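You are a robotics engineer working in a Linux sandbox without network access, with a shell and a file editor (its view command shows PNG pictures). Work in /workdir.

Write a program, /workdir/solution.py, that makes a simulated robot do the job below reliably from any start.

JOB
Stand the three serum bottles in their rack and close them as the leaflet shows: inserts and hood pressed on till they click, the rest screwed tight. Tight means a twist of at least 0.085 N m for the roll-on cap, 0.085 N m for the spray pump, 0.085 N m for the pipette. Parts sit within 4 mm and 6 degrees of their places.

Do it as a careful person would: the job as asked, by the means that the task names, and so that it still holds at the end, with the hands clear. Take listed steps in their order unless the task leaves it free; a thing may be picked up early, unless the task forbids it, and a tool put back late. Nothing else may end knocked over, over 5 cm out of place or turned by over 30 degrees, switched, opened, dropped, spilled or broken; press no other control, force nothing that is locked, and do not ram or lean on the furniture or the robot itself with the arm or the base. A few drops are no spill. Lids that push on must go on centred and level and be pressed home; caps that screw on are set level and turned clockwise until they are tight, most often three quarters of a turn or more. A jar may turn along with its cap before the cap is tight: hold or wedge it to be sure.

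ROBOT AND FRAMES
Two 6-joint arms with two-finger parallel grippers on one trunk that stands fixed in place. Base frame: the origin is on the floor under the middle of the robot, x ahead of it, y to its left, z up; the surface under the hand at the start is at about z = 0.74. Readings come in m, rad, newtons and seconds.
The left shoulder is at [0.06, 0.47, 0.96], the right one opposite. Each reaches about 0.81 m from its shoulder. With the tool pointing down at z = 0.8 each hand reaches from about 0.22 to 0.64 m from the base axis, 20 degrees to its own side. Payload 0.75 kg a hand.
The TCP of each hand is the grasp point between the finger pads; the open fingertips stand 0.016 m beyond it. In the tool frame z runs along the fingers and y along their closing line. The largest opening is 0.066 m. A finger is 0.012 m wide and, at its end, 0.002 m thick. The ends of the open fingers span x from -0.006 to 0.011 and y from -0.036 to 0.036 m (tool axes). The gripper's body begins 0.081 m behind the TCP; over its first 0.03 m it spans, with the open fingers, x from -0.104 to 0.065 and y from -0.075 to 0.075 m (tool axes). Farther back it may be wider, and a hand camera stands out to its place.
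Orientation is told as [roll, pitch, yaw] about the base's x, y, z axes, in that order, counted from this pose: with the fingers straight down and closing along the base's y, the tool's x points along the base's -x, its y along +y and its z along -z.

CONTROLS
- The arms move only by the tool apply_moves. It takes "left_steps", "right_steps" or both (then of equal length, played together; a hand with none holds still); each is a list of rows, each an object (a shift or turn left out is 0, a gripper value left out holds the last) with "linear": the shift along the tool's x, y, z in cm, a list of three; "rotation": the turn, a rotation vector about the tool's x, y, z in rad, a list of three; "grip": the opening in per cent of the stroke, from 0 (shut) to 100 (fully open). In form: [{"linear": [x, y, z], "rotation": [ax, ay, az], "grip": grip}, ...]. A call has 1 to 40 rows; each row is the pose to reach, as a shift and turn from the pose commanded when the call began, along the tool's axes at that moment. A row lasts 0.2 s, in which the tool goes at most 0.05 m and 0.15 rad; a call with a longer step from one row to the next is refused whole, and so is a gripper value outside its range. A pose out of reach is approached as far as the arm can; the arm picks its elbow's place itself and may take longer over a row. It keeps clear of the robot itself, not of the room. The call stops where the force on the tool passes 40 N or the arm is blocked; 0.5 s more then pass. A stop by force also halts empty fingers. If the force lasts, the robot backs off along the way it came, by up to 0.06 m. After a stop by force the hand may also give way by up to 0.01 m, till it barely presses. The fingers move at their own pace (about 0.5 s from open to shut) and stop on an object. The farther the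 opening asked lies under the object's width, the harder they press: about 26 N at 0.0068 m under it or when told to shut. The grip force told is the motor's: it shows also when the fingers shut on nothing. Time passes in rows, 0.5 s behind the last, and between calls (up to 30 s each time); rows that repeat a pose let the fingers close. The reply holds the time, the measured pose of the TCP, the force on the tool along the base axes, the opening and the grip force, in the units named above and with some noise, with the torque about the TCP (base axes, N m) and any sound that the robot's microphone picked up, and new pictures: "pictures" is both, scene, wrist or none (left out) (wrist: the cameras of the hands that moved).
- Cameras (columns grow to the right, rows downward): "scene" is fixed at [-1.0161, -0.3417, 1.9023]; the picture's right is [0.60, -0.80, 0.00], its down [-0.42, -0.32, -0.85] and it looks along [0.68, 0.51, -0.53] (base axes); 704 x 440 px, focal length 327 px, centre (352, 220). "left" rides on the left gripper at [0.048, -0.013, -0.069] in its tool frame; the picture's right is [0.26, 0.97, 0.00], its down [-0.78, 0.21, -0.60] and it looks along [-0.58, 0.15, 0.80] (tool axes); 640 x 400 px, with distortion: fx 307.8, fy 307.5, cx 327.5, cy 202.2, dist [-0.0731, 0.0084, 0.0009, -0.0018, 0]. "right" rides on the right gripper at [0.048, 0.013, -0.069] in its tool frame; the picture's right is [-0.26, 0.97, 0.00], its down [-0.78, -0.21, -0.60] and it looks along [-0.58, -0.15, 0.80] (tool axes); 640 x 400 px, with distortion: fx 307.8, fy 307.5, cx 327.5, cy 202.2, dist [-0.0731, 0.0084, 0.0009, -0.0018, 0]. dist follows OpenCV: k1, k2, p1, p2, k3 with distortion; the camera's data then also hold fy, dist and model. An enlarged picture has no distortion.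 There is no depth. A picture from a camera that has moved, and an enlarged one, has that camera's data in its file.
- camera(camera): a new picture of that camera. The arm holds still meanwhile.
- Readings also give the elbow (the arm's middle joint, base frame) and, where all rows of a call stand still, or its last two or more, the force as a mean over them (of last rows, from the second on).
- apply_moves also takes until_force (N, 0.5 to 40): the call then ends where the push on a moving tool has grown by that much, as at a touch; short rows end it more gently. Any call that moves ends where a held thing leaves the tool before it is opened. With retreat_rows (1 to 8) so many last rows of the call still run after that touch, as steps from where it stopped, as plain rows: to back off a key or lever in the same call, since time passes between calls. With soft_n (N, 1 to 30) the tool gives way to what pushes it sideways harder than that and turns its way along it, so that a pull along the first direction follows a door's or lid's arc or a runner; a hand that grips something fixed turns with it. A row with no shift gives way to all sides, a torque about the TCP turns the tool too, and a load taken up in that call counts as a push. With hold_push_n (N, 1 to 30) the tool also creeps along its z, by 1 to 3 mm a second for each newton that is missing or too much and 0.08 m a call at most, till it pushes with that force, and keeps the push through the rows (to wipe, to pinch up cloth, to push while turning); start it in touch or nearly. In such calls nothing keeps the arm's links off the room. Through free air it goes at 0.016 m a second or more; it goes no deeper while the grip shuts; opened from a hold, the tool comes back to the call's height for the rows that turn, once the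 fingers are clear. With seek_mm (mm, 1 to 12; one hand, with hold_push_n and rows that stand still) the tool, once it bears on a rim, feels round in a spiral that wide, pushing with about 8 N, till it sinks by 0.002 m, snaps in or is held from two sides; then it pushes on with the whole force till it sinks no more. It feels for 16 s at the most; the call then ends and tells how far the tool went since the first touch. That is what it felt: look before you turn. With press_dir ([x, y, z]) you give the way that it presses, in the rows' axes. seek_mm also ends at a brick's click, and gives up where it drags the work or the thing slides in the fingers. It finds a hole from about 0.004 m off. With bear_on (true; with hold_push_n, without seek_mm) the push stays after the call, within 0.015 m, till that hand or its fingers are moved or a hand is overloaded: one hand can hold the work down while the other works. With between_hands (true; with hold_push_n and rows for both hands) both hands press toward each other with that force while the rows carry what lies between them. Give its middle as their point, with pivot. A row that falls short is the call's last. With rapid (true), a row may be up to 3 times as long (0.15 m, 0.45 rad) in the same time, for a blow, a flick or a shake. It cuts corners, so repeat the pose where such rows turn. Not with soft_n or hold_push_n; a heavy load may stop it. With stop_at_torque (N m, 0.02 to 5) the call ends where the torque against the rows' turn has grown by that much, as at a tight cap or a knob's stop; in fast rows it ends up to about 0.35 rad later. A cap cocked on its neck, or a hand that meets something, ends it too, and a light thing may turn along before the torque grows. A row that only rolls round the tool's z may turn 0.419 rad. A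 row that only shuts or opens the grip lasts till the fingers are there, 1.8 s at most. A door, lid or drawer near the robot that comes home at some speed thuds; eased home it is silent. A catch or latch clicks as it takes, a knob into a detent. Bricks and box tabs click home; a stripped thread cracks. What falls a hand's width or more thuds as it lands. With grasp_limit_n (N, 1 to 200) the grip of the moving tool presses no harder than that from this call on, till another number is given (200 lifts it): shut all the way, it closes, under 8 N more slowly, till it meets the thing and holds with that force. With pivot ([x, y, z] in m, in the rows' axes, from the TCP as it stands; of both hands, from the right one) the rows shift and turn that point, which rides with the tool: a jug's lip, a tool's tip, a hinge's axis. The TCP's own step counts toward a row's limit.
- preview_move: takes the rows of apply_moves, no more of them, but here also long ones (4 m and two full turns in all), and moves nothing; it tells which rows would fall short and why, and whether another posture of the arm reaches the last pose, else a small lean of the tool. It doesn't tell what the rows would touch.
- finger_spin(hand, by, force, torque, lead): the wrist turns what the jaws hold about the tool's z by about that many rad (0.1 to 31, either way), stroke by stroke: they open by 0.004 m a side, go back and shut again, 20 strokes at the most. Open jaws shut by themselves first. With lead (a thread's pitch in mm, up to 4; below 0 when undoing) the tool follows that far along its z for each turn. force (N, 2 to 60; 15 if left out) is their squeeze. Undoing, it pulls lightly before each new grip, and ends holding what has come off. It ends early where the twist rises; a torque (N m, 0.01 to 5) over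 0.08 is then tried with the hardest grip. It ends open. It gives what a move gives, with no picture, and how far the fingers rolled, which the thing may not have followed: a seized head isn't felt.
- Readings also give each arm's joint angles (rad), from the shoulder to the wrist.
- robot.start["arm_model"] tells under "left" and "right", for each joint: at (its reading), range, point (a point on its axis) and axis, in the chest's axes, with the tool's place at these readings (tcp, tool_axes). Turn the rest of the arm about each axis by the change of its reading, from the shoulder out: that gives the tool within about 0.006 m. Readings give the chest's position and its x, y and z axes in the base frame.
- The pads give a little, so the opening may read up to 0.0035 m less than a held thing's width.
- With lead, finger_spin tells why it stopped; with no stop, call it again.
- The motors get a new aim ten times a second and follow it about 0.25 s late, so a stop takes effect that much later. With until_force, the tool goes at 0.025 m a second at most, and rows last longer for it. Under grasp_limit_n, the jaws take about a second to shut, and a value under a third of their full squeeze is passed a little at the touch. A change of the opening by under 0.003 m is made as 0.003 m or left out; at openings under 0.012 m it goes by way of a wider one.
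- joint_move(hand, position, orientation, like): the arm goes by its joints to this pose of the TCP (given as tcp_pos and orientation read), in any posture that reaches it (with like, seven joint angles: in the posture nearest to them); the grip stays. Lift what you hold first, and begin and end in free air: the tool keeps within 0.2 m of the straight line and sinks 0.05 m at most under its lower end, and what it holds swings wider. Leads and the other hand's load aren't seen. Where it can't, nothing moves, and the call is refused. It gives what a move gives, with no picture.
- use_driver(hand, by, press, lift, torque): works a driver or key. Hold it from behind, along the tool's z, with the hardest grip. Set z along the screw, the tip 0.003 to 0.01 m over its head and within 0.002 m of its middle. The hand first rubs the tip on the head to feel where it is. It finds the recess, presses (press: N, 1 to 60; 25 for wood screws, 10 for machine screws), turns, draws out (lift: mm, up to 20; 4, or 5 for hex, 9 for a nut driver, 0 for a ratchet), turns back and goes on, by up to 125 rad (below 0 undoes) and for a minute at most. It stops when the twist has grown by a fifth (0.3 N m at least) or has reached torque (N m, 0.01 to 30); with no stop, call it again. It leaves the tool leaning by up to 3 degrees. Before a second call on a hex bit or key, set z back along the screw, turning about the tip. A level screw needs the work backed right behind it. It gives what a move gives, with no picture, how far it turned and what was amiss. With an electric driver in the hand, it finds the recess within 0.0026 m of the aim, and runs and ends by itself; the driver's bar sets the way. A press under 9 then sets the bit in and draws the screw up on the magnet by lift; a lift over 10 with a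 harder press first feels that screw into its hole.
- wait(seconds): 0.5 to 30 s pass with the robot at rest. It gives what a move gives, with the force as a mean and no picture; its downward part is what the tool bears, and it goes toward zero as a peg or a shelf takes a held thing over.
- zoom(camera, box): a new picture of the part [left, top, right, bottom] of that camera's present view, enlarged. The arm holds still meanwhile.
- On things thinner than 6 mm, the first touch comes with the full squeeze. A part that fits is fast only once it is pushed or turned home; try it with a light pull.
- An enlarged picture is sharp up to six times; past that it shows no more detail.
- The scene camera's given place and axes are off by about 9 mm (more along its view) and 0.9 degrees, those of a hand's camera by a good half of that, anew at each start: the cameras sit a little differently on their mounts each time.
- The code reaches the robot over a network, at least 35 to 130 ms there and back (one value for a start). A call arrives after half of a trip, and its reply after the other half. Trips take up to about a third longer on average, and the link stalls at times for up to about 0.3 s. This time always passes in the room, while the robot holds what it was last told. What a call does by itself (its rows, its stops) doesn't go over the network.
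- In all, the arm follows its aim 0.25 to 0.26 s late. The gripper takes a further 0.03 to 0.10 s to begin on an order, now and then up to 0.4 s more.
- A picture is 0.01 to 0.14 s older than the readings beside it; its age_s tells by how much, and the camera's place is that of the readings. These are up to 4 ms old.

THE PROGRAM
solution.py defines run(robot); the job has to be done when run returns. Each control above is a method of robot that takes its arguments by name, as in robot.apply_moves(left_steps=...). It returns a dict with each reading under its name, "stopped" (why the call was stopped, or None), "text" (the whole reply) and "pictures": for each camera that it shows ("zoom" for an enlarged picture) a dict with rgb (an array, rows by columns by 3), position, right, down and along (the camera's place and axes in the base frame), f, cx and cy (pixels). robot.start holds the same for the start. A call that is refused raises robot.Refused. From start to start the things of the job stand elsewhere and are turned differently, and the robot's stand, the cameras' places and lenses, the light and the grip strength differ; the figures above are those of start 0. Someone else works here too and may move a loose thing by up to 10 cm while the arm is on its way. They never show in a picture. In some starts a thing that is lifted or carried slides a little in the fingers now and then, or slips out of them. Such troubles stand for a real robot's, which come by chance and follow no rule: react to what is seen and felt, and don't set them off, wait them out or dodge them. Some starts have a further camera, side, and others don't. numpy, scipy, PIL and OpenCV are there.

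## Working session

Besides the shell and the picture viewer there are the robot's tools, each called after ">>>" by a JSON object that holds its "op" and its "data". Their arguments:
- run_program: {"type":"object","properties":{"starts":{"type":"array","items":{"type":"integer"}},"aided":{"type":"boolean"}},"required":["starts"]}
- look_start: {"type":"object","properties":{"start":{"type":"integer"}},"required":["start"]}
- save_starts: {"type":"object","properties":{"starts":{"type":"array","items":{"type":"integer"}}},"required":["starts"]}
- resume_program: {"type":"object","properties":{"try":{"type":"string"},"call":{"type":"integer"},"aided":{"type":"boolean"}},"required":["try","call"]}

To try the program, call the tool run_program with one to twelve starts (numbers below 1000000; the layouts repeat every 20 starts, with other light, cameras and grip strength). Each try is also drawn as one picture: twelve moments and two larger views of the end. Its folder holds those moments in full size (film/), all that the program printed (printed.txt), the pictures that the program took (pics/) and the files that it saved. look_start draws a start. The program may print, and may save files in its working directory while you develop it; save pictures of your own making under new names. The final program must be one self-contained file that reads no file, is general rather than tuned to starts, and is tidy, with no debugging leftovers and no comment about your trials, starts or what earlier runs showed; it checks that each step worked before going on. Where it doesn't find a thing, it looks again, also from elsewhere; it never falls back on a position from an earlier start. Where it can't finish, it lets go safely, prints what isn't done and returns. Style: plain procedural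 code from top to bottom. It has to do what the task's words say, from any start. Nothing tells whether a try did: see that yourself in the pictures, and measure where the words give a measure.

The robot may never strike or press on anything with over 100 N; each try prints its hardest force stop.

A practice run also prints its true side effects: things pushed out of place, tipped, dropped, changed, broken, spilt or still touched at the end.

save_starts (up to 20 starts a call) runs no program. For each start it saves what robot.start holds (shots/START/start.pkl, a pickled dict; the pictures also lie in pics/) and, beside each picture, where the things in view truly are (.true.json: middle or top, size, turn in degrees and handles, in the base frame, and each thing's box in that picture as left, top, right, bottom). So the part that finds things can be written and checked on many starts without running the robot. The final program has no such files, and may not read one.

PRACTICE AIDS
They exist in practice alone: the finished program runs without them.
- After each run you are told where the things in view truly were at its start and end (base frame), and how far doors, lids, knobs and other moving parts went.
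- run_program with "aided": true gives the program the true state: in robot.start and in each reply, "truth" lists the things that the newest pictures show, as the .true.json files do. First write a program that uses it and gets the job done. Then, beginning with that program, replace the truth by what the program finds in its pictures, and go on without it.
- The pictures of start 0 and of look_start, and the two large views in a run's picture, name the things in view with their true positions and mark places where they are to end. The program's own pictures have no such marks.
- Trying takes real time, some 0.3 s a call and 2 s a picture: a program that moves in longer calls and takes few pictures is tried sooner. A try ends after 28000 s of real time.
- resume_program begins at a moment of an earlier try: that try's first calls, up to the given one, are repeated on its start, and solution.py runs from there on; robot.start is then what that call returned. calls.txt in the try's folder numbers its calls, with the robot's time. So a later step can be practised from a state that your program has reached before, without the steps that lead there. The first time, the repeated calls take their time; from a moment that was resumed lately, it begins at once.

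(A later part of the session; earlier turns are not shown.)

```bash
cd /workdir; cat src/a_core.py
```

```text
"""Stands three serum bottles in their rack and closes them as the leaflet shows.

The arms are first calibrated on the rack. Every thing is then found and
measured by fitting its model to the hand cameras' pictures, and every step is
checked by eye or by feel before the next one begins.
"""
import time

import cv2
import numpy as np
from scipy import ndimage
from scipy.optimize import least_squares
from scipy.spatial.transform import Rotation

MM = 0.001
UP = np.array([0.0, 0.0, 1.0])
HANDS = ('right', 'left')
SIDE = {'right': 1, 'left': -1}
TOOL_DOWN = np.diag([-1.0, 1.0, -1.0])
UPPER_ARM = np.array([0.06, 0.0, 0.3])
FOREARM = 0.3
WRIST_TO_TCP = 0.1997
STROKE = 0.066
JOINT_LOW = np.array([-3.0, -1.75, 0.3, -2.9, -1.75, -2.95])
JOINT_HIGH = np.array([3.0, 1.17, 2.9, 2.9, 2.12, 2.95])

LINK = {}    # the robot, its latest readings and what it has heard
ARM = {}     # per hand: command, friction and calibration
WORLD = {}   # the table's height and the map of what stands on it
THINGS = {}  # name -> pose (4 x 4) of the things that lie or stand somewhere


class Trouble(Exception):
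    """A step has not gone as it should."""


# ---------------------------------------------------------------- geometry

def unit(v):
    return v / np.maximum(np.linalg.norm(v, axis=-1, keepdims=True), 1e-12)


def rot(vector):
    return cv2.Rodrigues(np.asarray(vector, float))[0]


def rotvec(matrix):
    return Rotation.from_matrix(matrix).as_rotvec()


def rot_y(a):
    c, s = np.cos(a), np.sin(a)
    return np.array([[c, 0, s], [0, 1, 0], [-s, 0, c]])


def rot_z(a):
    c, s = np.cos(a), np.sin(a)
    return np.array([[c, -s, 0], [s, c, 0], [0, 0, 1]])


def frame(turn=np.eye(3), place=(0, 0, 0)):
    pose = np.eye(4)
    pose[:3, :3], pose[:3, 3] = turn, place
    return pose


def inverse(pose):
    return frame(pose[:3, :3].T, -pose[:3, :3].T @ pose[:3, 3])


def carry(pose, points):
    return np.asarray(points) @ pose[:3, :3].T + pose[:3, 3]


def shifted(pose, shift):
    return frame(pose[:3, :3], pose[:3, 3] + shift)


def nudged(pose, step):
    """The pose after a shift and a turn about its own origin, both in the outer axes."""
    return frame(rot(step[3:]) @ pose[:3, :3], pose[:3, 3] + step[:3])


def gap(goal, pose):
    """The step that takes pose to goal."""
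    return np.r_[goal[:3, 3] - pose[:3, 3], rotvec(goal[:3, :3] @ pose[:3, :3].T)]


def angle(a, b):
    return np.arctan2(np.linalg.norm(np.cross(a, b)), np.dot(a, b))


def heading(vector):
    return np.arctan2(vector[1], vector[0])


def turn_onto(a, b):
    """The least turn that takes direction a to direction b."""
    return rot(unit(np.cross(a, b)) * angle(a, b))


# -------------------------------------------------------------- kinematics

def chain(hand, q):
    """The elbow, the wrist and the tool's pose at these joint angles."""
    waist = rot_z(q[0])
    fore = waist @ rot_y(q[1] + q[2])
    turn = fore @ rot_z(q[3]) @ rot_y(q[4]) @ rot_z(q[5])
    elbow = ARM[hand]['shoulder'] + waist @ rot_y(q[1]) @ UPPER_ARM
    wrist = elbow + fore[:, 2] * FOREARM
    return elbow, wrist, frame(turn, wrist + turn[:, 2] * WRIST_TO_TCP)


def forward(hand, q):
    return chain(hand, q)[2]


def jacobian(hand, q):
    elbow, wrist, tool = chain(hand, q)
    side = rot_z(q[0])[:, 1]
    fore = rot_z(q[0]) @ rot_y(q[1] + q[2]) @ rot_z(q[3])
    axes = np.array([UP, side, side, fore[:, 2], fore[:, 1], tool[:3, 2]])
    points = np.array([ARM[hand]['shoulder']] * 2 + [elbow] + [wrist] * 3)
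    return np.vstack([np.cross(axes, tool[:3, 3] - points).T, axes.T])


def postures(hand, pose):
    """Both wrist postures that give this tool pose, whatever the joints' ranges."""
    w = pose[:3, 3] - pose[:3, 2] * WRIST_TO_TCP - ARM[hand]['shoulder']
    upper, offset = np.linalg.norm(UPPER_ARM), np.arctan2(UPPER_ARM[0], UPPER_ARM[2])
    cosine = (w @ w - upper ** 2 - FOREARM ** 2) / (2 * upper * FOREARM)
    if abs(cosine) > 1:
        return []
    bend = np.arccos(cosine)
    lean = (np.arctan2(np.hypot(w[0], w[1]), w[2]) - offset
            - np.arctan2(FOREARM * np.sin(bend), upper + FOREARM * np.cos(bend)))
    m = (rot_z(heading(w)) @ rot_y(lean + bend + offset)).T @ pose[:3, :3]
    return [np.array([heading(w), lean, bend + offset, np.arctan2(s * m[1, 2], s * m[0, 2]),
                      s * np.arccos(np.clip(m[2, 2], -1, 1)), np.arctan2(s * m[2, 1], -s * m[2, 0])])
            for s in (1, -1)]


def in_range(q):
    return bool(np.all(q > JOINT_LOW) and np.all(q < JOINT_HIGH))


def solve(hand, pose, like):
    """The joint readings, nearest to like, at which the tool truly has this pose."""
    options = [q - ARM[hand]['offset'] for q in postures(hand, pose)]
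    return min(options, key=lambda q: np.abs(q - like).sum()) if options else None


def true_tool(hand, q=None):
    return forward(hand, (ARM[hand]['q'] if q is None else q) + ARM[hand]['offset'])


def true_camera(hand, q=None):
    return true_tool(hand, q) @ ARM[hand]['mount']


def drawn_mount(hand):
    """The hand camera's pose in the tool frame, as the robot's data sheet gives it."""
    s = SIDE[hand]
    u, _, v = np.linalg.svd([[-0.256 * s, -0.7758, -0.5767], [0.9667, -0.2054 * s, -0.1527 * s],
                             [0.0, -0.5966, 0.8025]])
    return frame(u @ v, (0.048, 0.0128 * s, -0.0695))


# ---------------------------------------------------------------- the robot

def take_readings(reply):
    LINK['reply'], LINK['read_at'] = reply, time.process_time()
    for hand in HANDS:
        arm, s = ARM[hand], SIDE[hand]
        q = np.array(reply[hand + '_joint angles'])[[0, 1, 3, 4, 5, 6]] * [s, 1, 1, s, 1, s]
        turn = Rotation.from_euler('xyz', reply[hand + '_orientation']).as_matrix() @ TOOL_DOWN
        weights = np.array([1, 1, 1, 0.2, 0.2, 0.2]) / 0.0001
        jac = jacobian(hand, q) * weights[:, None]
        miss = gap(frame(turn, reply[hand + '_tcp_pos']), forward(hand, q)) * weights
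        arm['q'] = q + np.linalg.solve(jac.T @ jac + np.eye(6) / 0.001 ** 2, jac.T @ miss)
        arm['width'] = reply[hand + '_grip_width']
        arm['force'] = np.array(reply.get(hand + '_mean force', reply[hand + '_ft_force']))


def call(name, **arguments):
    reply = getattr(LINK['robot'], name)(**arguments)
    if 'right_tcp_pos' in reply:
        take_readings(reply)
    LINK['heard'] += [line for line in reply['text'].splitlines() if line.startswith('sound')]
    return reply


def connect(robot):
    for store in (LINK, ARM, WORLD, THINGS):
        store.clear()
    LINK.update(robot=robot, heard=[])
    WORLD.update(table=0.74, chance=np.random.default_rng(1), heights=np.full(MAP_SIZE[::-1], 0.24, np.float32),
                 empty=np.zeros((len(MAP_LEVELS), *MAP_SIZE[::-1]), np.uint8))
    for hand in HANDS:
        shoulder = np.add(robot.start['chest position'], robot.start['arm_model'][hand]['point'][1])
        ARM[hand] = dict(shoulder=shoulder, offset=np.zeros(6), mount=drawn_mount(hand), command=None,
                         sag=np.array([0, -12, -8, 0, 0, 0]) * 0.001,
                         drag=np.array([3, 13, 7, 2.5, 2.5, 3]) * 0.001,
                         doubt=np.tile(np.diag([0.006, 0.002]) ** 2, (6, 1, 1)),
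                         finger_margin=0.1, held=None)
    take_readings(robot.start)


def anchor(hand):
    """Makes the arm's command known again, by ordering the pose that it stands in."""
    arm, s = ARM[hand], SIDE[hand]
    q = arm['q'] + arm['sag']
    pose = forward(hand, q)
    like = np.insert(q * [s, 1, 1, s, 1, s], 2, 0)
    call('joint_move', hand=hand, position=pose[:3, 3].tolist(), like=like.tolist(),
         orientation=Rotation.from_matrix(pose[:3, :3] @ TOOL_DOWN).as_euler('xyz').tolist())
    arm['command'] = q


def play(hand, commands, opening=None, **options):
    """Sends joint commands as rows, and returns the last reply."""
    arm, short = ARM[hand], []
    for a, b in zip([arm['command']] + commands, commands):
        step = gap(forward(hand, b), forward(hand, a))
        count = 1 + int(max(np.linalg.norm(step[:3]) / 0.042, np.linalg.norm(step[3:]) / 0.135))
        short += [a + (b - a) * k / count for k in range(1, count + 1)]
    for first in range(0, len(short), 40):
        batch = short[first:first + 40]
        back = inverse(forward(hand, arm['command']))
        steps = [back @ forward(hand, q) for q in batch]
        rows = [{'linear': (s[:3, 3] * 100).tolist(), 'rotation': rotvec(s[:3, :3]).tolist()} for s in steps]
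        if opening is not None:
            rows[0]['grip'] = float(np.clip(opening / STROKE * 100, 0, 100))
        reply = call('apply_moves', **{hand + '_steps': rows}, **options)
        arm['command'] = batch[-1]
        if reply['stopped']:
            arm['command'] = arm['q'].copy()
            break
        if 'out of reach' in reply['text']:
            anchor(hand)
            raise Trouble('the %s arm could not go where it was sent' % hand)
    return reply


def learn_friction(hand, goal, way, moved):
    """Updates how far each joint sags and trails, from where it has come to rest."""
    arm = ARM[hand]
    for j in range(6):
        doubt = arm['doubt'][j]
        doubt[0, 0] += (0.02 * np.abs(moved[1:5]).max()) ** 2 + 0.0007 ** 2
        if abs(way[j]) > 0.9:
            h = np.array([1, way[j]])
            gain = doubt @ h / (h @ doubt @ h + 0.003 ** 2)
            miss = np.clip(goal[j] - arm['q'][j], -0.02, 0.02)
            arm['sag'][j] += gain[0] * miss
            arm['drag'][j] = np.clip(arm['drag'][j] + gain[1] * miss, 0.001, 0.025)
            arm['doubt'][j] = doubt - np.outer(gain, h @ doubt)


def follow(hand, path, free=True, **options):
    """Moves along joint readings, leading each joint by its sag and its friction."""
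    arm = ARM[hand]
    begin, way, commands = arm['q'], np.zeros(6), []
    for before, q in zip([begin] + list(path), path):
        way = np.clip(way + (q - before) / 0.0015, -1, 1)
        commands.append(q + arm['sag'] + arm['drag'] * way)
    commands += [commands[-1], path[-1] + arm['sag']]
    reply = play(hand, commands, **options)
    if free and not reply['stopped']:
        learn_friction(hand, path[-1], way, path[-1] - begin)
    return reply


def joint_path(hand, start, goal, pace=1.0):
    """A straight way in the joints that begins and ends gently."""
    count = 1
    while True:
        shares = (1 - np.cos(np.linspace(0, np.pi, count + 1))) / 2
        path = [start + (goal - start) * u for u in shares]
        poses = [forward(hand, q) for q in path]
        steps = np.array([gap(b, a) for a, b in zip(poses, poses[1:])])
        excess = max(np.linalg.norm(steps[:, :3], axis=1).max() / 0.03,
                     np.linalg.norm(steps[:, 3:], axis=1).max() / 0.11) / pace
        if excess <= 1:
            return path[1:]
        count = max(count + 1, int(count * excess))


def line_path(hand, start, goal, step=0.008):
    """A straight way of the tool from these joint readings to a true pose, or None."""
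    pose = true_tool(hand, start)
    whole = gap(goal, pose)
    count = int(max(np.linalg.norm(whole[:3]) / step, np.linalg.norm(whole[3:]) / 0.06)) + 1
    path = [start]
    for k in range(1, count + 1):
        q = solve(hand, nudged(pose, whole * k / count), path[-1])
        if q is None or np.abs(q - path[-1]).max() > 0.3:
            return None
        path.append(q)
    return path[1:]


def set_fingers(hand, opening, **options):
    return play(hand, [ARM[hand]['command']] * 3, opening, **options)
```

```bash
cd /workdir; cat src/b_vision.py
```

```text
# ------------------------------------------------------------------ shapes

def loft(rings, bore=(), creases=(), glass=0, stretch=0):
    """A solid given by rings (height, half width[, corner radius]) in mm, from the bottom up.

    bore lists further circles (height, radius, facing) that show from above or below, and creases
    the rings whose whole edge shows. Up to the height glass it is clear; stretch lengthens it along x.
    """
    rings = np.array([(r[0], r[1], r[-1]) for r in rings], float) * MM
    around = (np.arange(48) + 0.5) * 2 * np.pi / 48
    spokes = np.c_[np.cos(around), np.sin(around)]
    mesh = np.array([np.c_[spokes * corner + np.sign(spokes) * (half - corner + np.array([stretch * MM, 0])),
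                           np.full(48, z)] for z, half, corner in rings])
    after = np.roll(mesh, -1, axis=1)
    normals = unit(np.cross(after[1:] - mesh[:-1], mesh[1:] - after[:-1]))
    return dict(rings=rings, mesh=mesh, normals=normals, creases=creases, glass=glass * MM, stretch=stretch * MM,
                height=rings[-1, 0], radius=rings[:, 1].max(), middle=UP * (rings[-1, 0] + glass * MM) / 2,
                bore=np.array(bore, float).reshape(-1, 3) * [MM, MM, 1])


def depth_in(shape, points):
    """How far these points, given in the shape's frame, lie inside it."""
    z, half, corner = shape['rings'].T
    z = z + np.arange(len(z)) * 1e-9
    half, corner = np.interp(points[..., 2], z, half), np.interp(points[..., 2], z, corner)
    a, b = np.abs(points[..., 0]) - half - shape['stretch'] + corner, np.abs(points[..., 1]) - half + corner
    sideways = corner - np.hypot(np.maximum(a, 0), np.maximum(b, 0)) - np.minimum(np.maximum(a, b), 0)
    return np.minimum(sideways, np.minimum(points[..., 2] - z[0], z[-1] - points[..., 2]))


def hidden_by(shape, eye, points):
    """Which points the shape hides from the eye; all in the shape's frame."""
    along = np.r_[0.4, 0.8, 1.4, 2.2, np.arange(3, 30, 1.5), np.arange(30, 110, 3)] * MM
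    rays = points[:, None] + unit(eye - points)[:, None] * along[:, None]
    return (depth_in(shape, rays) > 0.15 * MM).any(axis=1)


def shape_edges(shape, eye):
    """Points on the edges that show from the eye, and the edges' directions there."""
    mesh = shape['mesh']
    after = np.roll(mesh, -1, axis=1)
    facing = np.sum(shape['normals'] * (eye - mesh[:-1]), axis=2) > 0
    before = np.roll(facing, 1, axis=1)
    upright = facing != before
    starts, ends = [mesh[:-1][upright]], [mesh[1:][upright]]
    below = np.vstack([np.full(mesh.shape[1], eye[2] < 0), facing])
    above = np.vstack([facing, np.full(mesh.shape[1], eye[2] > shape['height'])])
    level = (above != below) | np.isin(np.arange(len(mesh)), shape['creases'])[:, None] & above
    starts.append(mesh[level])
    ends.append(after[level])
    around = np.linspace(0, 2 * np.pi, 49)
    for z, radius, way in shape['bore']:
        if way * unit(eye - z * UP)[2] > 0.25:
            circle = np.c_[radius * np.cos(around), radius * np.sin(around), np.full(49, z)]
            starts.append(circle[:-1])
            ends.append(circle[1:])
    starts, ends = np.vstack(starts), np.vstack(ends)
    counts = np.diff(np.floor(np.cumsum(np.linalg.norm(ends - starts, axis=1)) / (1.1 * MM)).astype(int), prepend=0)
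    index = np.repeat(np.arange(len(starts)), counts)
    share = (np.arange(len(index)) - np.repeat(np.cumsum(counts) - counts, counts) + 0.5) / counts[index]
    points = starts[index] + (ends - starts)[index] * share[:, None]
    seen = ~hidden_by(shape, eye, points) & (points[:, 2] >= shape['glass'])
    return points[seen], unit(ends - starts)[index][seen]


def rectangle(x, y, length, width, spacing):
    corners = np.array([[-1, -1], [1, -1], [1, 1], [-1, 1], [-1, -1]]) * [length / 2, width / 2] + [x, y]
    rows = []
    for a, b in zip(corners, corners[1:]):
        for u in np.linspace(0.12, 0.88, max(2, int(np.linalg.norm(b - a) / spacing))):
            rows.append([*(a + (b - a) * u), RACK_HEIGHT, *unit(b - a), 0])
    return np.array(rows)


RACK_LENGTH, RACK_WIDTH, RACK_HEIGHT = 0.19, 0.076, 0.034
POCKET_WIDTH, POCKET_FLOOR, STRIPE_Y = 0.0332, 0.012, -0.029
POCKET_X = {'lemon': -0.06, 'rose': 0.0, 'turmeric': 0.06}
RACK_EDGES = np.vstack([rectangle(0, 0, RACK_LENGTH, RACK_WIDTH, 0.004)]
                       + [rectangle(x, 0, POCKET_WIDTH, POCKET_WIDTH, 0.003) for x in POCKET_X.values()]
                       + [rectangle(x, STRIPE_Y, 0.046, 0.008, 0.004) for x in POCKET_X.values()])

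BOTTLE = loft([(0, 14.2, 1.2), (0.6, 15.4, 2.4), (2.2, 16, 3), (54.6, 16, 3), (56.4, 15.3, 2.3), (57.1, 13.6, 0.6),
               (57.1, 9.1), (71.4, 9.1), (72, 8.5)], bore=[(72, 6.2, 1)])
SHAPES = {
    'rack': loft([(0, 38, 0), (34, 38, 0)], stretch=57),
    'lemon': BOTTLE, 'rose': BOTTLE, 'turmeric': BOTTLE,
    'roller': loft([(0, 5.3), (0.8, 5.95), (8, 5.95), (8, 8.65), (16, 8.65), (19, 6.3), (19, 4.6), (21, 3.6),
                    (22.4, 2.1), (23, 0.3)], creases=(3,)),
    'wiper': loft([(0, 5.3), (0.8, 5.95), (9, 5.95), (9, 8.85), (13, 8.85)], bore=[(13, 6, 1), (0, 3.8, -1)],
                  creases=(4,)),
    'cap': loft([(0, 12.5), (33, 12.5), (34, 11.5)], bore=[(0, 10.2, -1)]),
    'pump': loft([(0, 1.8), (45.5, 1.8), (45.5, 12.55), (63.3, 12.55), (63.9, 12), (63.9, 9.1), (70.7, 9.1),
                  (70.7, 6.9), (84.7, 6.9), (85.5, 6.1)], creases=(2,)),
    'hood': loft([(0, 11.6), (25.3, 11.6), (26.3, 10.6)], bore=[(0, 9.4, -1)], creases=(2,)),
    'pipette': loft([(0, 1.3), (8, 2.8), (46.7, 2.8), (46.7, 12.45), (65.5, 12.45), (66.1, 11.8), (66.1, 5.85),
                     (74.5, 5.9), (79, 7.3), (88.5, 7.3), (92.3, 5.1), (94.1, 1.5)], glass=46.6),
}
BOTTLES = ('lemon', 'rose', 'turmeric')


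# ---------------------------------------------------------------- pictures

def develop(hand, raw):
    """A smoothed picture without distortion, with what is needed to measure in it."""
    lens = np.array([[raw['f'], 0, raw['cx']], [0, raw.get('fy', raw['f']), raw['cy']], [0, 0, 1.0]])
    image = np.ascontiguousarray(raw['rgb']).astype(np.uint16) * 16
    if raw.get('dist') is not None:
        image = cv2.undistort(image, lens, np.array(raw['dist'], float))
    return dict(hand=hand, image=cv2.GaussianBlur(image, (0, 0), 0.8), lens=lens, q=ARM[hand]['q'].copy(),
                width=ARM[hand]['width'])


def project(picture, points):
    """Pixels of points that are given in the camera's frame."""
    lens = picture['lens']
    return points[..., :2] / np.maximum(points[..., 2:], 1e-3) * lens[[0, 1], [0, 1]] + lens[:2, 2]


def sample(image, pixels, outside=0):
    """The image's values at an array (a, b, 2) of pixels."""
    pixels = pixels.astype(np.float32)
    return cv2.remap(image, pixels[..., 0], pixels[..., 1], cv2.INTER_LINEAR,
                     borderMode=cv2.BORDER_CONSTANT, borderValue=(outside,) * 4)


def edge_normals(picture, points, runs):
    pixels = project(picture, points)
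    along = unit(project(picture, points + runs * 1e-4) - pixels)
    return pixels, np.c_[-along[:, 1], along[:, 0]]


def edges_along(picture, pixels, normals, reach):
    """Steps along the normals, and at each the strength of an edge there and its exact place."""
    steps = np.arange(-np.ceil(reach) - 1.5, np.ceil(reach) + 1.6, 0.5)
    along = np.c_[-normals[:, 1], normals[:, 0]]
    profiles = sum(sample(picture['image'], (pixels + k * along)[:, None] + steps[:, None] * normals[:, None])
                   for k in (-1.5, 0, 1.5)) / 48
    slope = np.linalg.norm(profiles[:, 4:] - profiles[:, :-4], axis=2)
    change = np.log(profiles[:, 4:] + 12) - np.log(profiles[:, :-4] + 12)
    light = change.mean(axis=2)
    strengths = np.hypot(light, 2 * np.linalg.norm(change - light[..., None], axis=2))[:, 1:-1] / 2
    a, b, c = slope[:, :-2], slope[:, 1:-1], slope[:, 2:]
    places = steps[3:-3] + np.clip(0.25 * (a - c) / np.minimum(a - 2 * b + c, -1e-6), -0.5, 0.5)
    return steps[3:-3], strengths * (b >= a) * (b >= c), places


def nearest_edges(steps, strengths, places):
    """How far along each normal the nearest clear edge lies, and how strong it is."""
    best = (np.minimum(strengths, 0.25) * np.exp(-(steps / steps[-1]) ** 2)).argmax(axis=1)
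    return places[np.arange(len(best)), best], strengths[np.arange(len(best)), best]


def pixel_rates(picture, points, normals):
    """How fast each edge moves along its normal as its point moves in the camera's frame."""
    across = normals * picture['lens'][[0, 1], [0, 1]] / points[:, 2:]
    return np.c_[across, -np.sum(across * points[:, :2], axis=1) / points[:, 2]]


# Sections of a finger: z, lowest x, highest x and thickness, in the tool frame.
FINGER = np.array([(-81, -20, 20, 22), (-60, -29, 28, 22), (-45, -24, 29, 22), (-35, -20.5, 20, 21),
                   (-12, -12, 14.2, 14.7), (16, -2.2, 8.6, 2.3)]) * MM
FINGER_LINES = np.array([[(-2.14, 0.09, 14), (-16.28, 4.06, -25)], [(0.5, -0.04, 16), (7.5, -0.04, 15.94)],
                         [(8.71, 2.82, 14), (13.94, 14.15, -12)]]) * MM


def finger_corners(width, side):
    return np.array([[(x, side * (width / 2 + y), z) for x in (low, high) for y in (0, thick)]
                     for z, low, high, thick in FINGER])


def finger_mask(picture):
    """Per pixel: 0 clear of the fingers, 1 near their outline, 2 well inside it."""
    arm = ARM[picture['hand']]
    if picture.get('finger_margin') != arm['finger_margin']:
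        mask = np.zeros(picture['image'].shape[:2], np.uint8)
        for side in (-1, 1):
            pixels = project(picture, carry(inverse(arm['mount']), finger_corners(picture['width'], side)[1:]))
            for pair in zip(pixels, pixels[1:]):
                cv2.fillConvexPoly(mask, cv2.convexHull(np.clip(np.vstack(pair), -2e4, 2e4).astype(np.int32)), 1)
        margin = arm['finger_margin'] * picture['lens'][0, 0]
        outside, inside = (cv2.distanceTransform(m, cv2.DIST_L2, 3) for m in (1 - mask, mask))
        picture.update(fingers=(outside < margin).astype(np.uint8) + (inside > margin), finger_margin=arm['finger_margin'])
    return picture['fingers']


def behind_finger(picture, points):
    """Which points, given in the camera's frame, a finger hides."""
    shares = np.linspace(0.02, 0.105, 44)[:, None] / np.linalg.norm(points, axis=1)
    rays = carry(ARM[picture['hand']]['mount'], points * np.minimum(shares, 1)[..., None])
    low, high, thick = (np.interp(rays[..., 2], FINGER[:, 0], FINGER[:, k]) for k in (1, 2, 3))
    across = np.abs(rays[..., 1]) - picture['width'] / 2
    return ((rays[..., 2] < FINGER[-1, 0]) & (rays[..., 0] > low) & (rays[..., 0] < high)
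            & (across > 0.8 * MM) & (across < thick)).any(axis=0)


def in_view(picture, points, pixels):
    """Which points, given in the camera's frame, show clear of the fingers and the border."""
    height, width = picture['image'].shape[:2]
    inside = (points[:, 2] > 0.02) & (pixels > 6).all(axis=1) & (pixels < (width - 7, height - 7)).all(axis=1)
    cover = value_at(finger_mask(picture), pixels)
    near = (np.linalg.norm(points, axis=1) < 0.105) & (cover == 2)
    if near.any():
        near[near] = ~behind_finger(picture, points[near])
    return inside & ((cover == 0) | near)


def value_at(image, pixels):
    index = np.clip(pixels + 0.5, 0, np.array(image.shape[1::-1]) - 1).astype(int)
    return image[index[..., 1], index[..., 0]]


def finger_edges(width):
    shares = np.linspace(0, 1, 14)[:, None]
    points, runs = [], []
    for side in (-1, 1):
        for a, b in FINGER_LINES:
            points.append((a + (b - a) * shares + [0, width / 2, 0]) * [1, side, 1])
            runs.append(np.tile(unit(b - a) * [1, side, 1], (len(shares), 1)))
    return np.vstack(points), np.vstack(runs)


# ----------------------------------------------------------------- colours

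TABLE, PALE, BLACK, YELLOW, PINK, BROWN, BLUE, OTHER, UNSEEN = range(9)
# log(red / green) and log(blue / green), counted from the table's own colour
HUES = [(TABLE, 0.02, 0.01), (TABLE, -0.05, -0.04), (PALE, 0.18, 0.15), (PALE, 0.2, 0.04), (PALE, 0.08, 0.22),
        (YELLOW, 0.24, -0.36), (YELLOW, 0.3, -0.65), (YELLOW, 0.4, -1.1), (PINK, 0.4, 0.22), (PINK, 0.7, 0.3),
        (BROWN, 0.38, -0.1), (BROWN, 0.62, -0.28), (BLUE, -0.2, 0.36), (BLUE, -0.6, 0.6), (OTHER, -0.26, -0.42),
        (OTHER, 0.05, -0.3)]


def tints(picture):
    logs = np.log(picture['image'] / np.float32(16) + 6)
    return np.dstack([logs[..., 0] - logs[..., 1], logs[..., 2] - logs[..., 1], logs[..., 1]])


def learn_table_colour(hand, pictures):
    """Takes the commonest colour below the hand for the table's."""
    xs, ys = np.meshgrid(np.arange(0.3, 0.58, 0.004), np.arange(-0.5, 0.2, 0.004))
    places = np.c_[xs.ravel(), ys.ravel(), np.full(xs.size, WORLD['table'])]
    found = []
    for picture in pictures:
        points = carry(inverse(camera_of(picture)), places)
        pixels = project(picture, points)
        found.append(value_at(tints(picture), pixels)[in_view(picture, points, pixels)])
    found = np.vstack(found)
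    colour = np.median(found, axis=0)
    for _ in range(5):
        distance = np.linalg.norm((found - colour) * [1, 1, 0.2], axis=1)
        colour = np.median(found[distance <= np.percentile(distance, 50)], axis=0)
    ARM[hand]['table_colour'] = colour.astype(np.float32)


def colours(picture):
    """The colour class of each pixel."""
    if 'colours' not in picture:
        tint = tints(picture) - ARM[picture['hand']]['table_colour']
        some = tint[::6, ::6][(finger_mask(picture)[::6, ::6] == 0) & (tint[::6, ::6, 2] > -0.8)]
        cast = np.zeros(3, np.float32)
        for radius in (0.13, 0.1, 0.07, 0.05):
            alike = some[np.linalg.norm((some - cast)[:, :2], axis=1) < radius]
            cast = np.median(alike, axis=0) if len(alike) > 200 else cast
        tint -= cast
        distances = [(tint[..., 0] - u) ** 2 + (tint[..., 1] - v) ** 2 for _, u, v in HUES]
        labels = np.array([hue[0] for hue in HUES], np.uint8)[np.argmin(distances, axis=0)]
        labels[(tint[..., 2] < -0.85) & (labels == PALE) | (tint[..., 2] < -1.3) & (labels == TABLE)] = BLACK
        picture['colours'] = labels
    labels = picture['colours'].copy()
    labels[finger_mask(picture) > 0] = UNSEEN
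    return labels


def camera_of(picture):
    return true_camera(picture['hand'], picture['q'])


def from_above(picture, image, corner, step, size, outside):
    """The image as it falls on a level plane: rows run along y and columns along x from a corner."""
    to_camera = inverse(camera_of(picture))
    mapping = picture['lens'] @ np.c_[to_camera[:3, :2] * step, carry(to_camera, corner)]
    view = cv2.warpPerspective(image, mapping, size, flags=cv2.INTER_NEAREST | cv2.WARP_INVERSE_MAP,
                               borderValue=outside)
    view[mapping[2, 0] * np.arange(size[0]) + mapping[2, 1] * np.arange(size[1])[:, None] + mapping[2, 2] < 0.02] = outside
    return view


# ------------------------------------------------------------ fitting models

def compare_edges(picture, camera, pose, points, runs, reach, screens):
    """Compares a model's edges with a picture; screens are the (shape, pose) of things in the way.

    Gives the points that show, how their pixels move as they move, and the edges found near them.
    """
    to_camera = inverse(camera) @ pose
    seen = carry(to_camera, points)
    pixels, normals = edge_normals(picture, seen, runs @ to_camera[:3, :3].T)
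    shows = in_view(picture, seen, pixels) if len(points) else np.zeros(0, bool)
    for shape, place in screens:
        if shows.any():
            back = inverse(place)
            shows[shows] = ~screened(shape, carry(back, camera[:3, 3]), carry(back @ pose, points[shows]))
    if shows.sum() < 5:
        return None
    rates = pixel_rates(picture, seen[shows], normals[shows]) @ to_camera[:3, :3]
    return points[shows], rates, edges_along(picture, pixels[shows], normals[shows], reach)


def screened(shape, eye, points):
    """Which points a shape that stands apart hides from the eye; all in the shape's frame."""
    middle = UP * shape['height'] / 2
    radius = np.linalg.norm([shape['radius'] + shape['stretch'], shape['radius'], middle[2]])
    ways, lengths = unit(points - eye), np.linalg.norm(points - eye, axis=1)
    along = ways @ (middle - eye)
    hit = np.linalg.norm(eye + ways * along[:, None] - middle, axis=1) < radius
    along = np.minimum(along[hit, None] + np.arange(-radius, radius, 3 * MM), lengths[hit, None] - 2 * MM)
    hit[hit] = (depth_in(shape, eye + ways[hit, None] * along[..., None]) > -0.7 * MM).any(axis=1)
    return hit


def boldest_step(sightings, doubts, state):
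    """The step, out of many tried, that lays the model on the strongest edges."""
    rates, merits = [], []
    for rate, (steps, strengths, _), _ in sightings:
        merit = ndimage.maximum_filter1d(np.minimum(strengths, 0.12), 1 + 2 * (len(steps) // 24), axis=1)
        merit = cv2.resize(ndimage.gaussian_filter1d(merit, len(steps) / 30, axis=1), (41, len(merit)))
        merits.append(np.pad(merit - merit.mean(axis=1, keepdims=True), ((0, 0), (1, 1)))[::2])
        rates.append(rate[::2, :6] / steps[-1] * 20)
    rates, merits = np.vstack(rates), np.vstack(merits)
    size = np.minimum(doubts[:6], 12 / (np.sqrt(np.mean(rates ** 2, axis=0)) + 1e-9))
    best = np.zeros(6)
    for share in (1, 0.4, 0.15):
        trials = best + np.r_[np.zeros((1, 6)), WORLD['chance'].normal(size=(500, 6))] * size * share
        scores = merits[np.arange(len(merits)), np.clip(trials @ rates.T + 21.5, 0, 42).astype(int)].mean(axis=1)
        best = trials[np.argmax(scores - 0.0005 * np.sum(((state[:6] + trials) / doubts[:6]) ** 2, axis=1))]
    return np.r_[best, np.zeros(len(state) - 6)]


def closest_step(sightings, doubts, state):
    """The step that lays the model on its nearest edges."""
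    rates, misses, weights = [], [], []
    for rate, edges, scale in sightings:
        miss, strength = nearest_edges(*edges)
        noise = max(0.35 * edges[0][-1] - 0.2, 0.15 * MM * scale)
        rates.append(rate / noise)
        misses.append(miss / noise)
        weights.append(np.clip((strength - 0.012) / 0.05, 0, 1) * min(0.5, 60 / len(miss)))
    rates, misses, weights = np.vstack(rates), np.concatenate(misses), np.concatenate(weights)
    step = np.zeros(len(state))
    for _ in range(6):
        trust = weights / (1 + ((misses - rates @ step) / 2) ** 2) ** 2
        step = np.linalg.solve(rates.T @ (rates * trust[:, None]) + np.diag(doubts ** -2),
                               rates.T @ (trust * misses) - state / doubts ** 2)
    return step


def fit_pose(views, edges_of, pose, spread, centre, bold=(), close=(2, 1.4, 1, 0.7, 0.6), slack=0.5, screens=()):
    """Fits a model's pose to the edges in these (picture, camera pose) views.

    spread tells how far the pose may be off along and about its own axes through centre. bold and
    close tell how far the edges are sought in each round, and slack how far a camera may be off (mm).
    Gives the pose and the share of its edges that were met.
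    """
    doubts = np.r_[spread, np.full(3 * len(views), slack * MM)] + 1e-7
    state = np.zeros(len(doubts))
    for reach, stepper in [(r, boldest_step) for r in bold] + [(r, closest_step) for r in close]:
        sightings = []
        for k, (picture, camera) in enumerate(views):
            own = slice(6 + 3 * k, 9 + 3 * k)
            camera = shifted(camera, -pose[:3, :3] @ state[own])
            eye = carry(inverse(pose), camera[:3, 3])
            scale = picture['lens'][0, 0] / np.linalg.norm(eye - centre)
            found = compare_edges(picture, camera, pose, *edges_of(eye), np.clip(reach * MM * scale, 2, 60), screens)
            if found:
                points, rate, edges = found
                rates = np.zeros((len(points), len(state)))
                rates[:, :3], rates[:, 3:6], rates[:, own] = rate, np.cross(points - centre, rate), rate
                sightings.append((rates, edges, scale))
        if not sightings:
            return pose, 0.0
        step = stepper(sightings, doubts, state)
        state += step
        pose = pose @ frame(rot(step[3:6]), step[:3] + centre - rot(step[3:6]) @ centre)
    met = [(strength > 0.025) & (np.abs(miss) < max(0.8, 0.45 * MM * scale))
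           for _, edges, scale in sightings for miss, strength in [nearest_edges(*edges)]]
    return pose, sum(m.sum() for m in met) / max(sum(len(m) for m in met), 30)


def rack_edges(eye):
    return RACK_EDGES[:, :3], RACK_EDGES[:, 3:]


def rack_pattern(turn, step):
    """Weights for the pale plate and its three stripes, as seen from above."""
    span = np.arange(-0.12, 0.1201, step)
    xs, ys = np.meshgrid(span, span)
    x, y = xs * np.cos(turn) + ys * np.sin(turn), ys * np.cos(turn) - xs * np.sin(turn)
    beyond = np.maximum(np.abs(x) - RACK_LENGTH / 2, np.abs(y) - RACK_WIDTH / 2)
    stripes = [(np.abs(x - at) < 0.021) & (np.abs(y - STRIPE_Y) < 0.005) for at in POCKET_X.values()]
    pockets = np.any([(np.abs(x - at) < 0.016) & (np.abs(y) < 0.016) for at in POCKET_X.values()], axis=0)
    plate, rim = (beyond < 0) & ~np.any(stripes, axis=0) & ~pockets, (beyond > 0.003) & (beyond < 0.018)
    return [(plate / plate.sum() - 0.8 * rim / rim.sum()).astype(np.float32)] + [
        (0.3 * stripe / stripe.sum()).astype(np.float32) for stripe in stripes]


def spot_rack(picture, near=None):
    """The rack's pose as this one picture shows it, and the share of its edges that were met."""
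    step, top = 0.003, WORLD['table'] + RACK_HEIGHT
    if near is None:
        corner, size, turns = np.array([0.15, -0.65, top]), (220, 330), np.radians(np.arange(0, 360, 6))
    else:
        corner, size = np.array([near[0, 3] - 0.2, near[1, 3] - 0.2, top]), (134, 134)
        turns = heading(near[:3, 0]) + np.radians(np.arange(-15, 16, 3))
    view = from_above(picture, colours(picture), corner, step, size, UNSEEN)
    layers = [(view == colour).astype(np.float32) for colour in (PALE, YELLOW, PINK, BROWN)]
    best = (0, None)
    for turn in turns:
        score = sum(cv2.filter2D(layer, -1, weights, borderType=cv2.BORDER_CONSTANT)
                    for layer, weights in zip(layers, rack_pattern(turn, step)))
        row, column = np.unravel_index(score.argmax(), score.shape)
        if score[row, column] > best[0]:
            best = score[row, column], frame(rot_z(turn), corner + [column * step, row * step, -RACK_HEIGHT])
    if best[0] < 0.5:
        return None, 0
    return fit_pose([(picture, camera_of(picture))], rack_edges, best[1], [0.02, 0.02, 0.03, 0.15, 0.15, 0.1],
                    UP * RACK_HEIGHT, close=(8, 6, 5, 4, 3, 2, 1.5, 1, 1), slack=0)
```

```bash
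cd /workdir; cat src/c_motion.py src/d_calibrate.py
```

```text
# -------------------------------------------------------- what is in the way

MAP_CORNER, MAP_STEP, MAP_SIZE = np.array([0.0, -0.9]), 0.003, (330, 600)
MAP_LEVELS = np.arange(0.004, 0.3, 0.008)
MAP_CELLS = np.dstack(np.meshgrid(np.arange(MAP_SIZE[0]), np.arange(MAP_SIZE[1]))) * MAP_STEP + MAP_CORNER


def disc(radius):
    size = 2 * int(round(radius / MAP_STEP)) + 1
    return cv2.getStructuringElement(cv2.MORPH_ELLIPSE, (size, size))


def carve(picture):
    """Marks as empty all the space through which this picture shows bare table."""
    labels = colours(picture)
    light = cv2.GaussianBlur(tints(picture)[..., 2], (0, 0), 1.0)
    slope = np.hypot(*np.gradient(light))
    table = (labels == TABLE) & (slope < 0.012 + 2.5 * np.median(slope[labels == TABLE][::7]))
    table = cv2.morphologyEx(table.astype(np.uint8), cv2.MORPH_OPEN, cv2.getStructuringElement(cv2.MORPH_ELLIPSE, (9, 9)))
    _, patches, sizes, _ = cv2.connectedComponentsWithStats(table)
    table = cv2.erode(table * (sizes[patches, cv2.CC_STAT_AREA] > 1500), np.ones((3, 3), np.uint8))
    for empty, level in zip(WORLD['empty'], MAP_LEVELS):
        empty |= from_above(picture, table, np.r_[MAP_CORNER, WORLD['table'] + level], MAP_STEP, MAP_SIZE, 0)


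def carved_heights():
    """How high things may stand at each cell; what hides the table's far side is taken to lean back."""
    empty = WORLD['empty']
    clear = np.minimum.reduce([empty[k:len(empty) - 3 + k] for k in range(4)]) > 0
    heights = np.where(clear.any(axis=0), MAP_LEVELS[clear.argmax(axis=0)], MAP_LEVELS[-1])
    heights[heights == MAP_LEVELS[0]] = 0
    bare = cv2.morphologyEx(empty[0], cv2.MORPH_OPEN, disc(0.006))
    _, patches, sizes, _ = cv2.connectedComponentsWithStats(bare)
    bare = (bare > 0) & (sizes[patches, cv2.CC_STAT_AREA] > 1000)
    table = cv2.fillConvexPoly(np.zeros_like(empty[0]), cv2.convexHull(cv2.findNonZero(bare.astype(np.uint8))), 1)
    WORLD['top'] = cv2.erode(table, disc(0.003))
    columns = np.arange(MAP_SIZE[0])
    begun = np.maximum.accumulate(WORLD['top'], axis=1) > 0
    last_bare = np.maximum.accumulate(np.where(bare | ~begun, columns, 0), axis=1)
    leaning = np.where(begun, 0.06 + 2.8 * MAP_STEP * (columns - last_bare), 0)
    beside = cv2.dilate(table.max(axis=1, keepdims=True), np.ones((41, 1), np.uint8)) == 0
    at_robot = MAP_CELLS[..., 0] < 0.15
    return np.where(beside | at_robot, MAP_LEVELS[-1], np.minimum(heights, leaning)).astype(np.float32)


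def solid_points(shape, spacing=2.5 * MM):
    """Points all over a thing's surface, in its own frame."""
    mesh = shape['mesh']
    mesh = np.concatenate([mesh[:1] * [0, 0, 1], mesh, mesh[-1:] * [0, 0, 1]])
    rings = np.array([a + (b - a) * u for a, b in zip(mesh, mesh[1:])
                      for u in np.linspace(0, 1, 2 + int(np.linalg.norm(b - a, axis=1).max() / spacing))])
    sides = np.roll(rings, 1, axis=1) - rings
    shares = np.linspace(0, 1, 2 + int(np.linalg.norm(sides, axis=2).max() / spacing))
    points = (rings + sides * shares[:, None, None, None]).reshape(-1, 3)
    return points[np.unique(np.round(points / spacing), axis=0, return_index=True)[1]]


SOLIDS = {name: solid_points(shape) for name, shape in SHAPES.items()}


def cells_of(points):
    index = np.clip((points[..., :2] - MAP_CORNER) / MAP_STEP + 0.5, 0, np.array(MAP_SIZE) - 1).astype(int)
    return index[..., 1], index[..., 0]


def heights_of(names):
    heights = np.zeros(MAP_SIZE[::-1], np.float32)
    for name in names:
        points = carry(THINGS[name], SOLIDS[name])
        np.maximum.at(heights, cells_of(points), points[:, 2] - WORLD['table'])
    return cv2.morphologyEx(heights, cv2.MORPH_CLOSE, np.ones((3, 3), np.uint8))


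def obstacles(leave_out=(), margin=0.003):
    """Height maps, grown by the margin for the fingers and by more for the gripper's body."""
    heights = np.maximum(WORLD['heights'], heights_of(name for name in THINGS if name not in leave_out))
    heights = np.where(heights > 0, heights + margin, 0).astype(np.float32)
    return cv2.dilate(heights, disc(margin)), cv2.dilate(heights, disc(margin + 0.012)) + 0.006


def body_points():
    """Points on the gripper's body, its cameras and the wrist, in the tool frame."""
    boxes = [((-24, 24), (-75, 75), (-125, -81)), ((36, 65), (-24, 24), (-95, -60)),
             ((-104, 40), (-26, 26), (-135, -81)), ((-40, 40), (-40, 40), (-235, -135))]
    points = []
    for box in boxes:
        axes = [np.linspace(low, high, 2 + int((high - low) / 18)) for low, high in box]
        points += [p for p in np.stack(np.meshgrid(*axes), axis=-1).reshape(-1, 3)
                   if any(p[k] in box[k] for k in range(3))]
    return np.array(points) * MM


BODY = body_points()


def finger_points(width):
    points = []
    for z in np.r_[16:-20:-4, -20:-82:-7] * MM:
        low, high, thick = (np.interp(z, FINGER[:, 0], FINGER[:, k]) for k in (1, 2, 3))
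        points += [(x, side * (width / 2 + y), z) for side in (-1, 1)
                   for x in np.linspace(low, high, 5) for y in (0, thick / 2, thick)]
    return np.array(points)


def headroom(poses, maps, fingers, body=BODY):
    """How far the gripper stays above the maps at each tool pose; below zero it touches."""
    poses = np.asarray(poses)
    rooms = []
    for heights, points in zip(maps, (fingers, body)):
        placed = points @ poses[:, :3, :3].transpose(0, 2, 1) + poses[:, None, :3, 3]
        rooms.append((placed[..., 2] - WORLD['table'] - heights[cells_of(placed)]).min(axis=1))
    return np.minimum(*rooms)


def hand_points(hand):
    """The fingers and what they hold, in the tool frame."""
    arm = ARM[hand]
    points = finger_points(arm['width'])
    return np.vstack([points, carry(arm['grip'], SOLIDS[arm['held']][::3])]) if arm['held'] else points


# ------------------------------------------------------------ getting about

def comfortable(hand, q, spare=0.0):
    """Whether the joints are in range, the elbow and the wrist well bent, and the trunk well clear."""
    if q is None or not in_range(q) or q[2] < 0.5 + spare or not 0.28 + spare / 2 < q[4] < JOINT_HIGH[4] - spare / 2:
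        return False
    wrist = chain(hand, q)[1]
    return wrist[0] > 0.15 and np.hypot(*wrist[:2]) > 0.24 + 0.2 * spare


def reach(hand, pose, spare=0.0):
    """The joint readings for this true tool pose, with the wrist bent down, or None."""
    options = postures(hand, pose)
    q = options[0] - ARM[hand]['offset'] if options else None
    return q if comfortable(hand, q, spare) else None


def raised(hand, q, height):
    """Joint readings that bring the tool up by this much, drawing it in as far as need be."""
    pose = true_tool(hand, q)
    inward = unit((ARM[hand]['shoulder'] - chain(hand, q)[1]) * [1, 1, 0])
    for draw in (0, 0.02, 0.05, 0.1):
        higher = reach(hand, shifted(pose, UP * height + inward * draw))
        if higher is not None:
            return higher
    return None


def travel(hand, goal, margin=0.012, pace=1.0):
    """Takes the arm to these joint readings by the lowest way that is clear."""
    start, points = ARM[hand]['q'], hand_points(hand)
    wide, tight = obstacles(margin=margin), obstacles(margin=0)
    rises = sorted(((a, b) for a in (0, 0.03, 0.07, 0.12, 0.2) for b in (0, 0.03, 0.07, 0.12, 0.2)), key=sum)
    best = (np.inf, None)
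    for first, last in rises:
        stops = [start] + [raised(hand, q, rise) for q, rise in ((start, first), (goal, last)) if rise] + [goal]
        if any(q is None for q in stops):
            continue
        poses = np.array([true_tool(hand, a + (b - a) * u) for a, b in zip(stops, stops[1:])
                          for u in np.linspace(0, 1, 4 + int(np.abs(b - a).max() / 0.025))])
        moves = [np.linalg.norm(poses[:, :3, 3] - end[:3, 3], axis=1)
                 + 0.1 * np.linalg.norm(poses[:, :3, :3] - end[:3, :3], axis=(1, 2)) for end in poses[[0, -1]]]
        away = np.minimum(*moves)
        room = headroom(poses, tight, points)
        wanted = np.minimum(min(room[0], room[-1]) + 0.3 * away - 0.002, margin)
        lack = max((wanted - room).max(), -headroom(poses, wide, points)[away > 0.05].min(initial=1))
        best = min(best, (lack, stops), key=lambda option: option[0])
        if lack <= 0:
            break
    if best[0] > 0.006:
        raise Trouble('there is no clear way for the %s arm' % hand)
    path = [q for a, b in zip(best[1], best[1][1:]) for q in joint_path(hand, a, b, pace)]
    reply = follow(hand, path)
    if reply['stopped']:
        raise Trouble('the %s arm was stopped on its way: %s' % (hand, reply['stopped']))


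def parked(hand):
    return postures(hand, frame(TOOL_DOWN, ARM[hand]['shoulder'] + [0.27, 0.04 * SIDE[hand], 0.13]))[0]


def take_turn(hand):
    """Parks the other arm, so that this one has the table to itself."""
    other = HANDS[1 - HANDS.index(hand)]
    if np.abs(ARM[other]['q'] - parked(other)).max() > 0.1:
        travel(other, parked(other))


def look(hand):
    reply = play(hand, [ARM[hand]['command']], pictures='wrist')
    return develop(hand, reply['pictures'][hand])


def viewpoints(hand, target, distances, margin, lean=0.7, count=500):
    """Clear joint readings from which the hand's camera sees the target above its fingers."""
    chance, mount = WORLD['chance'], ARM[hand]['mount']
    outward = heading(target - ARM[hand]['shoulder'])
    found = []
    for _ in range(count):
        way = chance.uniform(0, 2 * np.pi)
        tilt = lean * np.sqrt(chance.uniform()) * np.array([np.cos(way), np.sin(way), 0])
        turn = rot(tilt) @ rot_z(outward + chance.uniform(-2.4, 2.4)) @ TOOL_DOWN
        ray = unit(np.array([0.06 * -SIDE[hand], -0.3, 1]))
        place = target - turn @ carry(mount, ray * chance.uniform(*distances))
        q = reach(hand, frame(turn, place), 0.1)
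        if q is not None and abs(q[3]) < 1.3 and (turn @ mount[:3, :3] @ ray)[2] < -np.cos(lean + 0.1):
            found.append(q)
    if not found:
        return []
    rooms = headroom([true_tool(hand, q) for q in found], obstacles(margin=margin), hand_points(hand))
    return [q for q, room in zip(found, rooms) if room > margin]


def most_varied(hand, options, count, features):
    """So many of these joint readings, as unlike as can be, in a short order to visit them."""
    if not options:
        return []
    features = np.array([features(q) for q in options])
    chosen = [int(np.argmin([np.abs(q - ARM[hand]['q']).sum() for q in options]))]
    while len(chosen) < min(count, len(options)):
        chosen.append(int(np.linalg.norm(features[:, None] - features[chosen], axis=2).min(axis=1).argmax()))
    left, tour = [options[k] for k in chosen], [ARM[hand]['q']]
    while left:
        tour.append(left.pop(int(np.argmin([np.abs(q - tour[-1]).sum() for q in left]))))
    return tour[1:]


def pictures_of(hand, target, distances, count, margin=0.015, lean=0.7):
    """Pictures of a place from several sides."""
    options = viewpoints(hand, target, distances, margin, lean)
    pictures = []
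    for q in most_varied(hand, options, count, lambda q: unit(true_camera(hand, q)[:3, 3] - target)):
        travel(hand, q)
        pictures.append(look(hand))
    return pictures


def enlarge(picture, place, radius):
    """An enlarged picture of a place that this picture, the hand's latest, shows."""
    point = carry(inverse(camera_of(picture)), place)
    size = np.array(picture['image'].shape[1::-1])
    half = np.clip(radius * picture['lens'][0, 0] / point[2] / size[1], 1 / 10, 1 / 2) * size
    middle = np.clip(project(picture, point), half, size - half)
    reply = call('zoom', camera=picture['hand'], box=[int(v) for v in (*(middle - half), *(middle + half))])
    return develop(picture['hand'], reply['pictures']['zoom'])


# ------------------------------------------------------------- calibration

def finger_marks(picture, reach):
    """Where the fingers' edges are seen: model points, their pixels and the edges' normals."""
    points, runs = finger_edges(picture['width'])
    to_camera = inverse(ARM[picture['hand']]['mount'])
    pixels, normals = edge_normals(picture, carry(to_camera, points), runs @ to_camera[:3, :3].T)
    dark = np.percentile(value_at(picture['image'], np.argwhere(finger_mask(picture) == 2)[::20, ::-1]), 70)
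    capped = dict(picture, image=np.minimum(picture['image'], np.uint16(dark + 500))) if reach > 4 else picture
    misses, strengths = nearest_edges(*edges_along(capped, pixels, normals, reach))
    good = (strengths > 0.1) & (pixels > 8).all(axis=1) & (pixels < np.array(picture['image'].shape[1::-1]) - 9).all(axis=1)
    return points[good], (pixels + normals * misses[:, None])[good], normals[good]


def fit_arms(sights, reach):
    """Fits the joints' offsets, the cameras' mounts and the rack's place to all that was seen.

    A sight is a picture and the rack's pose in its camera's frame. Gives each sight's miss.
    """
    marks = {hand: [(picture, *finger_marks(picture, reach)) for picture, _ in sights if picture['hand'] == hand][-8:]
             for hand in HANDS}
    centre = frame(place=(0, 0, RACK_HEIGHT))

    def unpack(x):
        for k, hand in enumerate(HANDS):
            ARM[hand]['offset'] = x[12 * k:12 * k + 6]
            ARM[hand]['mount'] = nudged(drawn_mount(hand), x[12 * k + 6:12 * k + 12])
        THINGS['rack'] = frame(rot_z(x[27]), x[24:27])
        WORLD['table'] = x[26]

    def rack_misses():
        return np.array([gap(camera_of(picture) @ seen @ centre, THINGS['rack'] @ centre) for picture, seen in sights])

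    def residuals(x):
        unpack(x)
        priors = x[:24] / np.tile([0.035, 0.008, 0.008, 0.06, 0.03, 0.05] + [0.004] * 3 + [0.006] * 3, 2)
        parts = [(rack_misses() / ([0.0005] * 3 + [0.004] * 3)).ravel(), priors, [(x[26] - 0.74) / 0.004]]
        for hand in HANDS:
            to_camera = inverse(ARM[hand]['mount'])
            for picture, points, pixels, normals in marks[hand]:
                misses = np.sum((project(picture, carry(to_camera, points)) - pixels) * normals, axis=1)
                parts.append(misses / (0.5 * reach + 1))
        return np.concatenate(parts)

    x = np.concatenate([np.r_[ARM[hand]['offset'], gap(ARM[hand]['mount'], drawn_mount(hand))] for hand in HANDS]
                       + [THINGS['rack'][:3, 3], [heading(THINGS['rack'][:3, 0])]])
    unpack(least_squares(residuals, x, x_scale=0.01, loss='soft_l1', max_nfev=12).x)
    return np.linalg.norm(rack_misses()[:, :3], axis=1)


def first_look():
    """Pictures from high above; they give the table's colour, a rough map and the rack."""
    pictures = []
    for hand in HANDS:
        take_turn(hand)
        own = []
        for x, y in ((0.5, 0.05), (0.36, -0.05), (0.38, 0.2), (0.52, 0.2), (0.5, 0.38), (0.36, 0.42)):
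            own += pictures_of(hand, np.array([x, -SIDE[hand] * y, WORLD['table']]), (0.41, 0.45), 1, lean=0.45)
        learn_table_colour(hand, own)
        pictures += own
    for picture in pictures:
        carve(picture)
    WORLD['heights'] = np.maximum(cv2.dilate(carved_heights(), disc(0.03)), 0.12)
    return pictures


def calibrate(pictures):
    """Measures the rack from many postures of each arm, and gives all pictures taken."""
    spotted = [spot_rack(picture) for picture in pictures]
    THINGS['rack'], share = max(spotted, key=lambda found: found[1])
    if share < 0.6:
        del THINGS['rack']
        raise Trouble('the rack was not found')
    sights = []
    for hand in HANDS[::-1]:
        take_turn(hand)
        target = THINGS['rack'][:3, 3] + UP * RACK_HEIGHT
        options = viewpoints(hand, target, (0.24, 0.42), 0.015, 0.85, 2500)
        for q in most_varied(hand, options, 14, lambda q: q * [3, 2, 2, 1.5, 1.5, 0.8]):
            travel(hand, q)
            pictures.append(look(hand))
            pose, share = spot_rack(pictures[-1], THINGS['rack'])
            if share > 0.7:
                sights.append((pictures[-1], inverse(camera_of(pictures[-1])) @ pose))
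        if sum(picture['hand'] == hand for picture, _ in sights) < 5:
            raise Trouble('the %s camera did not see the rack well' % hand)
    for reach in (30, 20, 10, 4, 2):
        misses = fit_arms(sights, reach)
    if np.percentile(misses, 75) > 2.5 * MM:
        raise Trouble('the views of the rack do not agree')
    for hand in HANDS:
        ARM[hand]['finger_margin'] = 0.015
    WORLD['sights'] = sights
    WORLD['misses'] = misses
    return pictures
```

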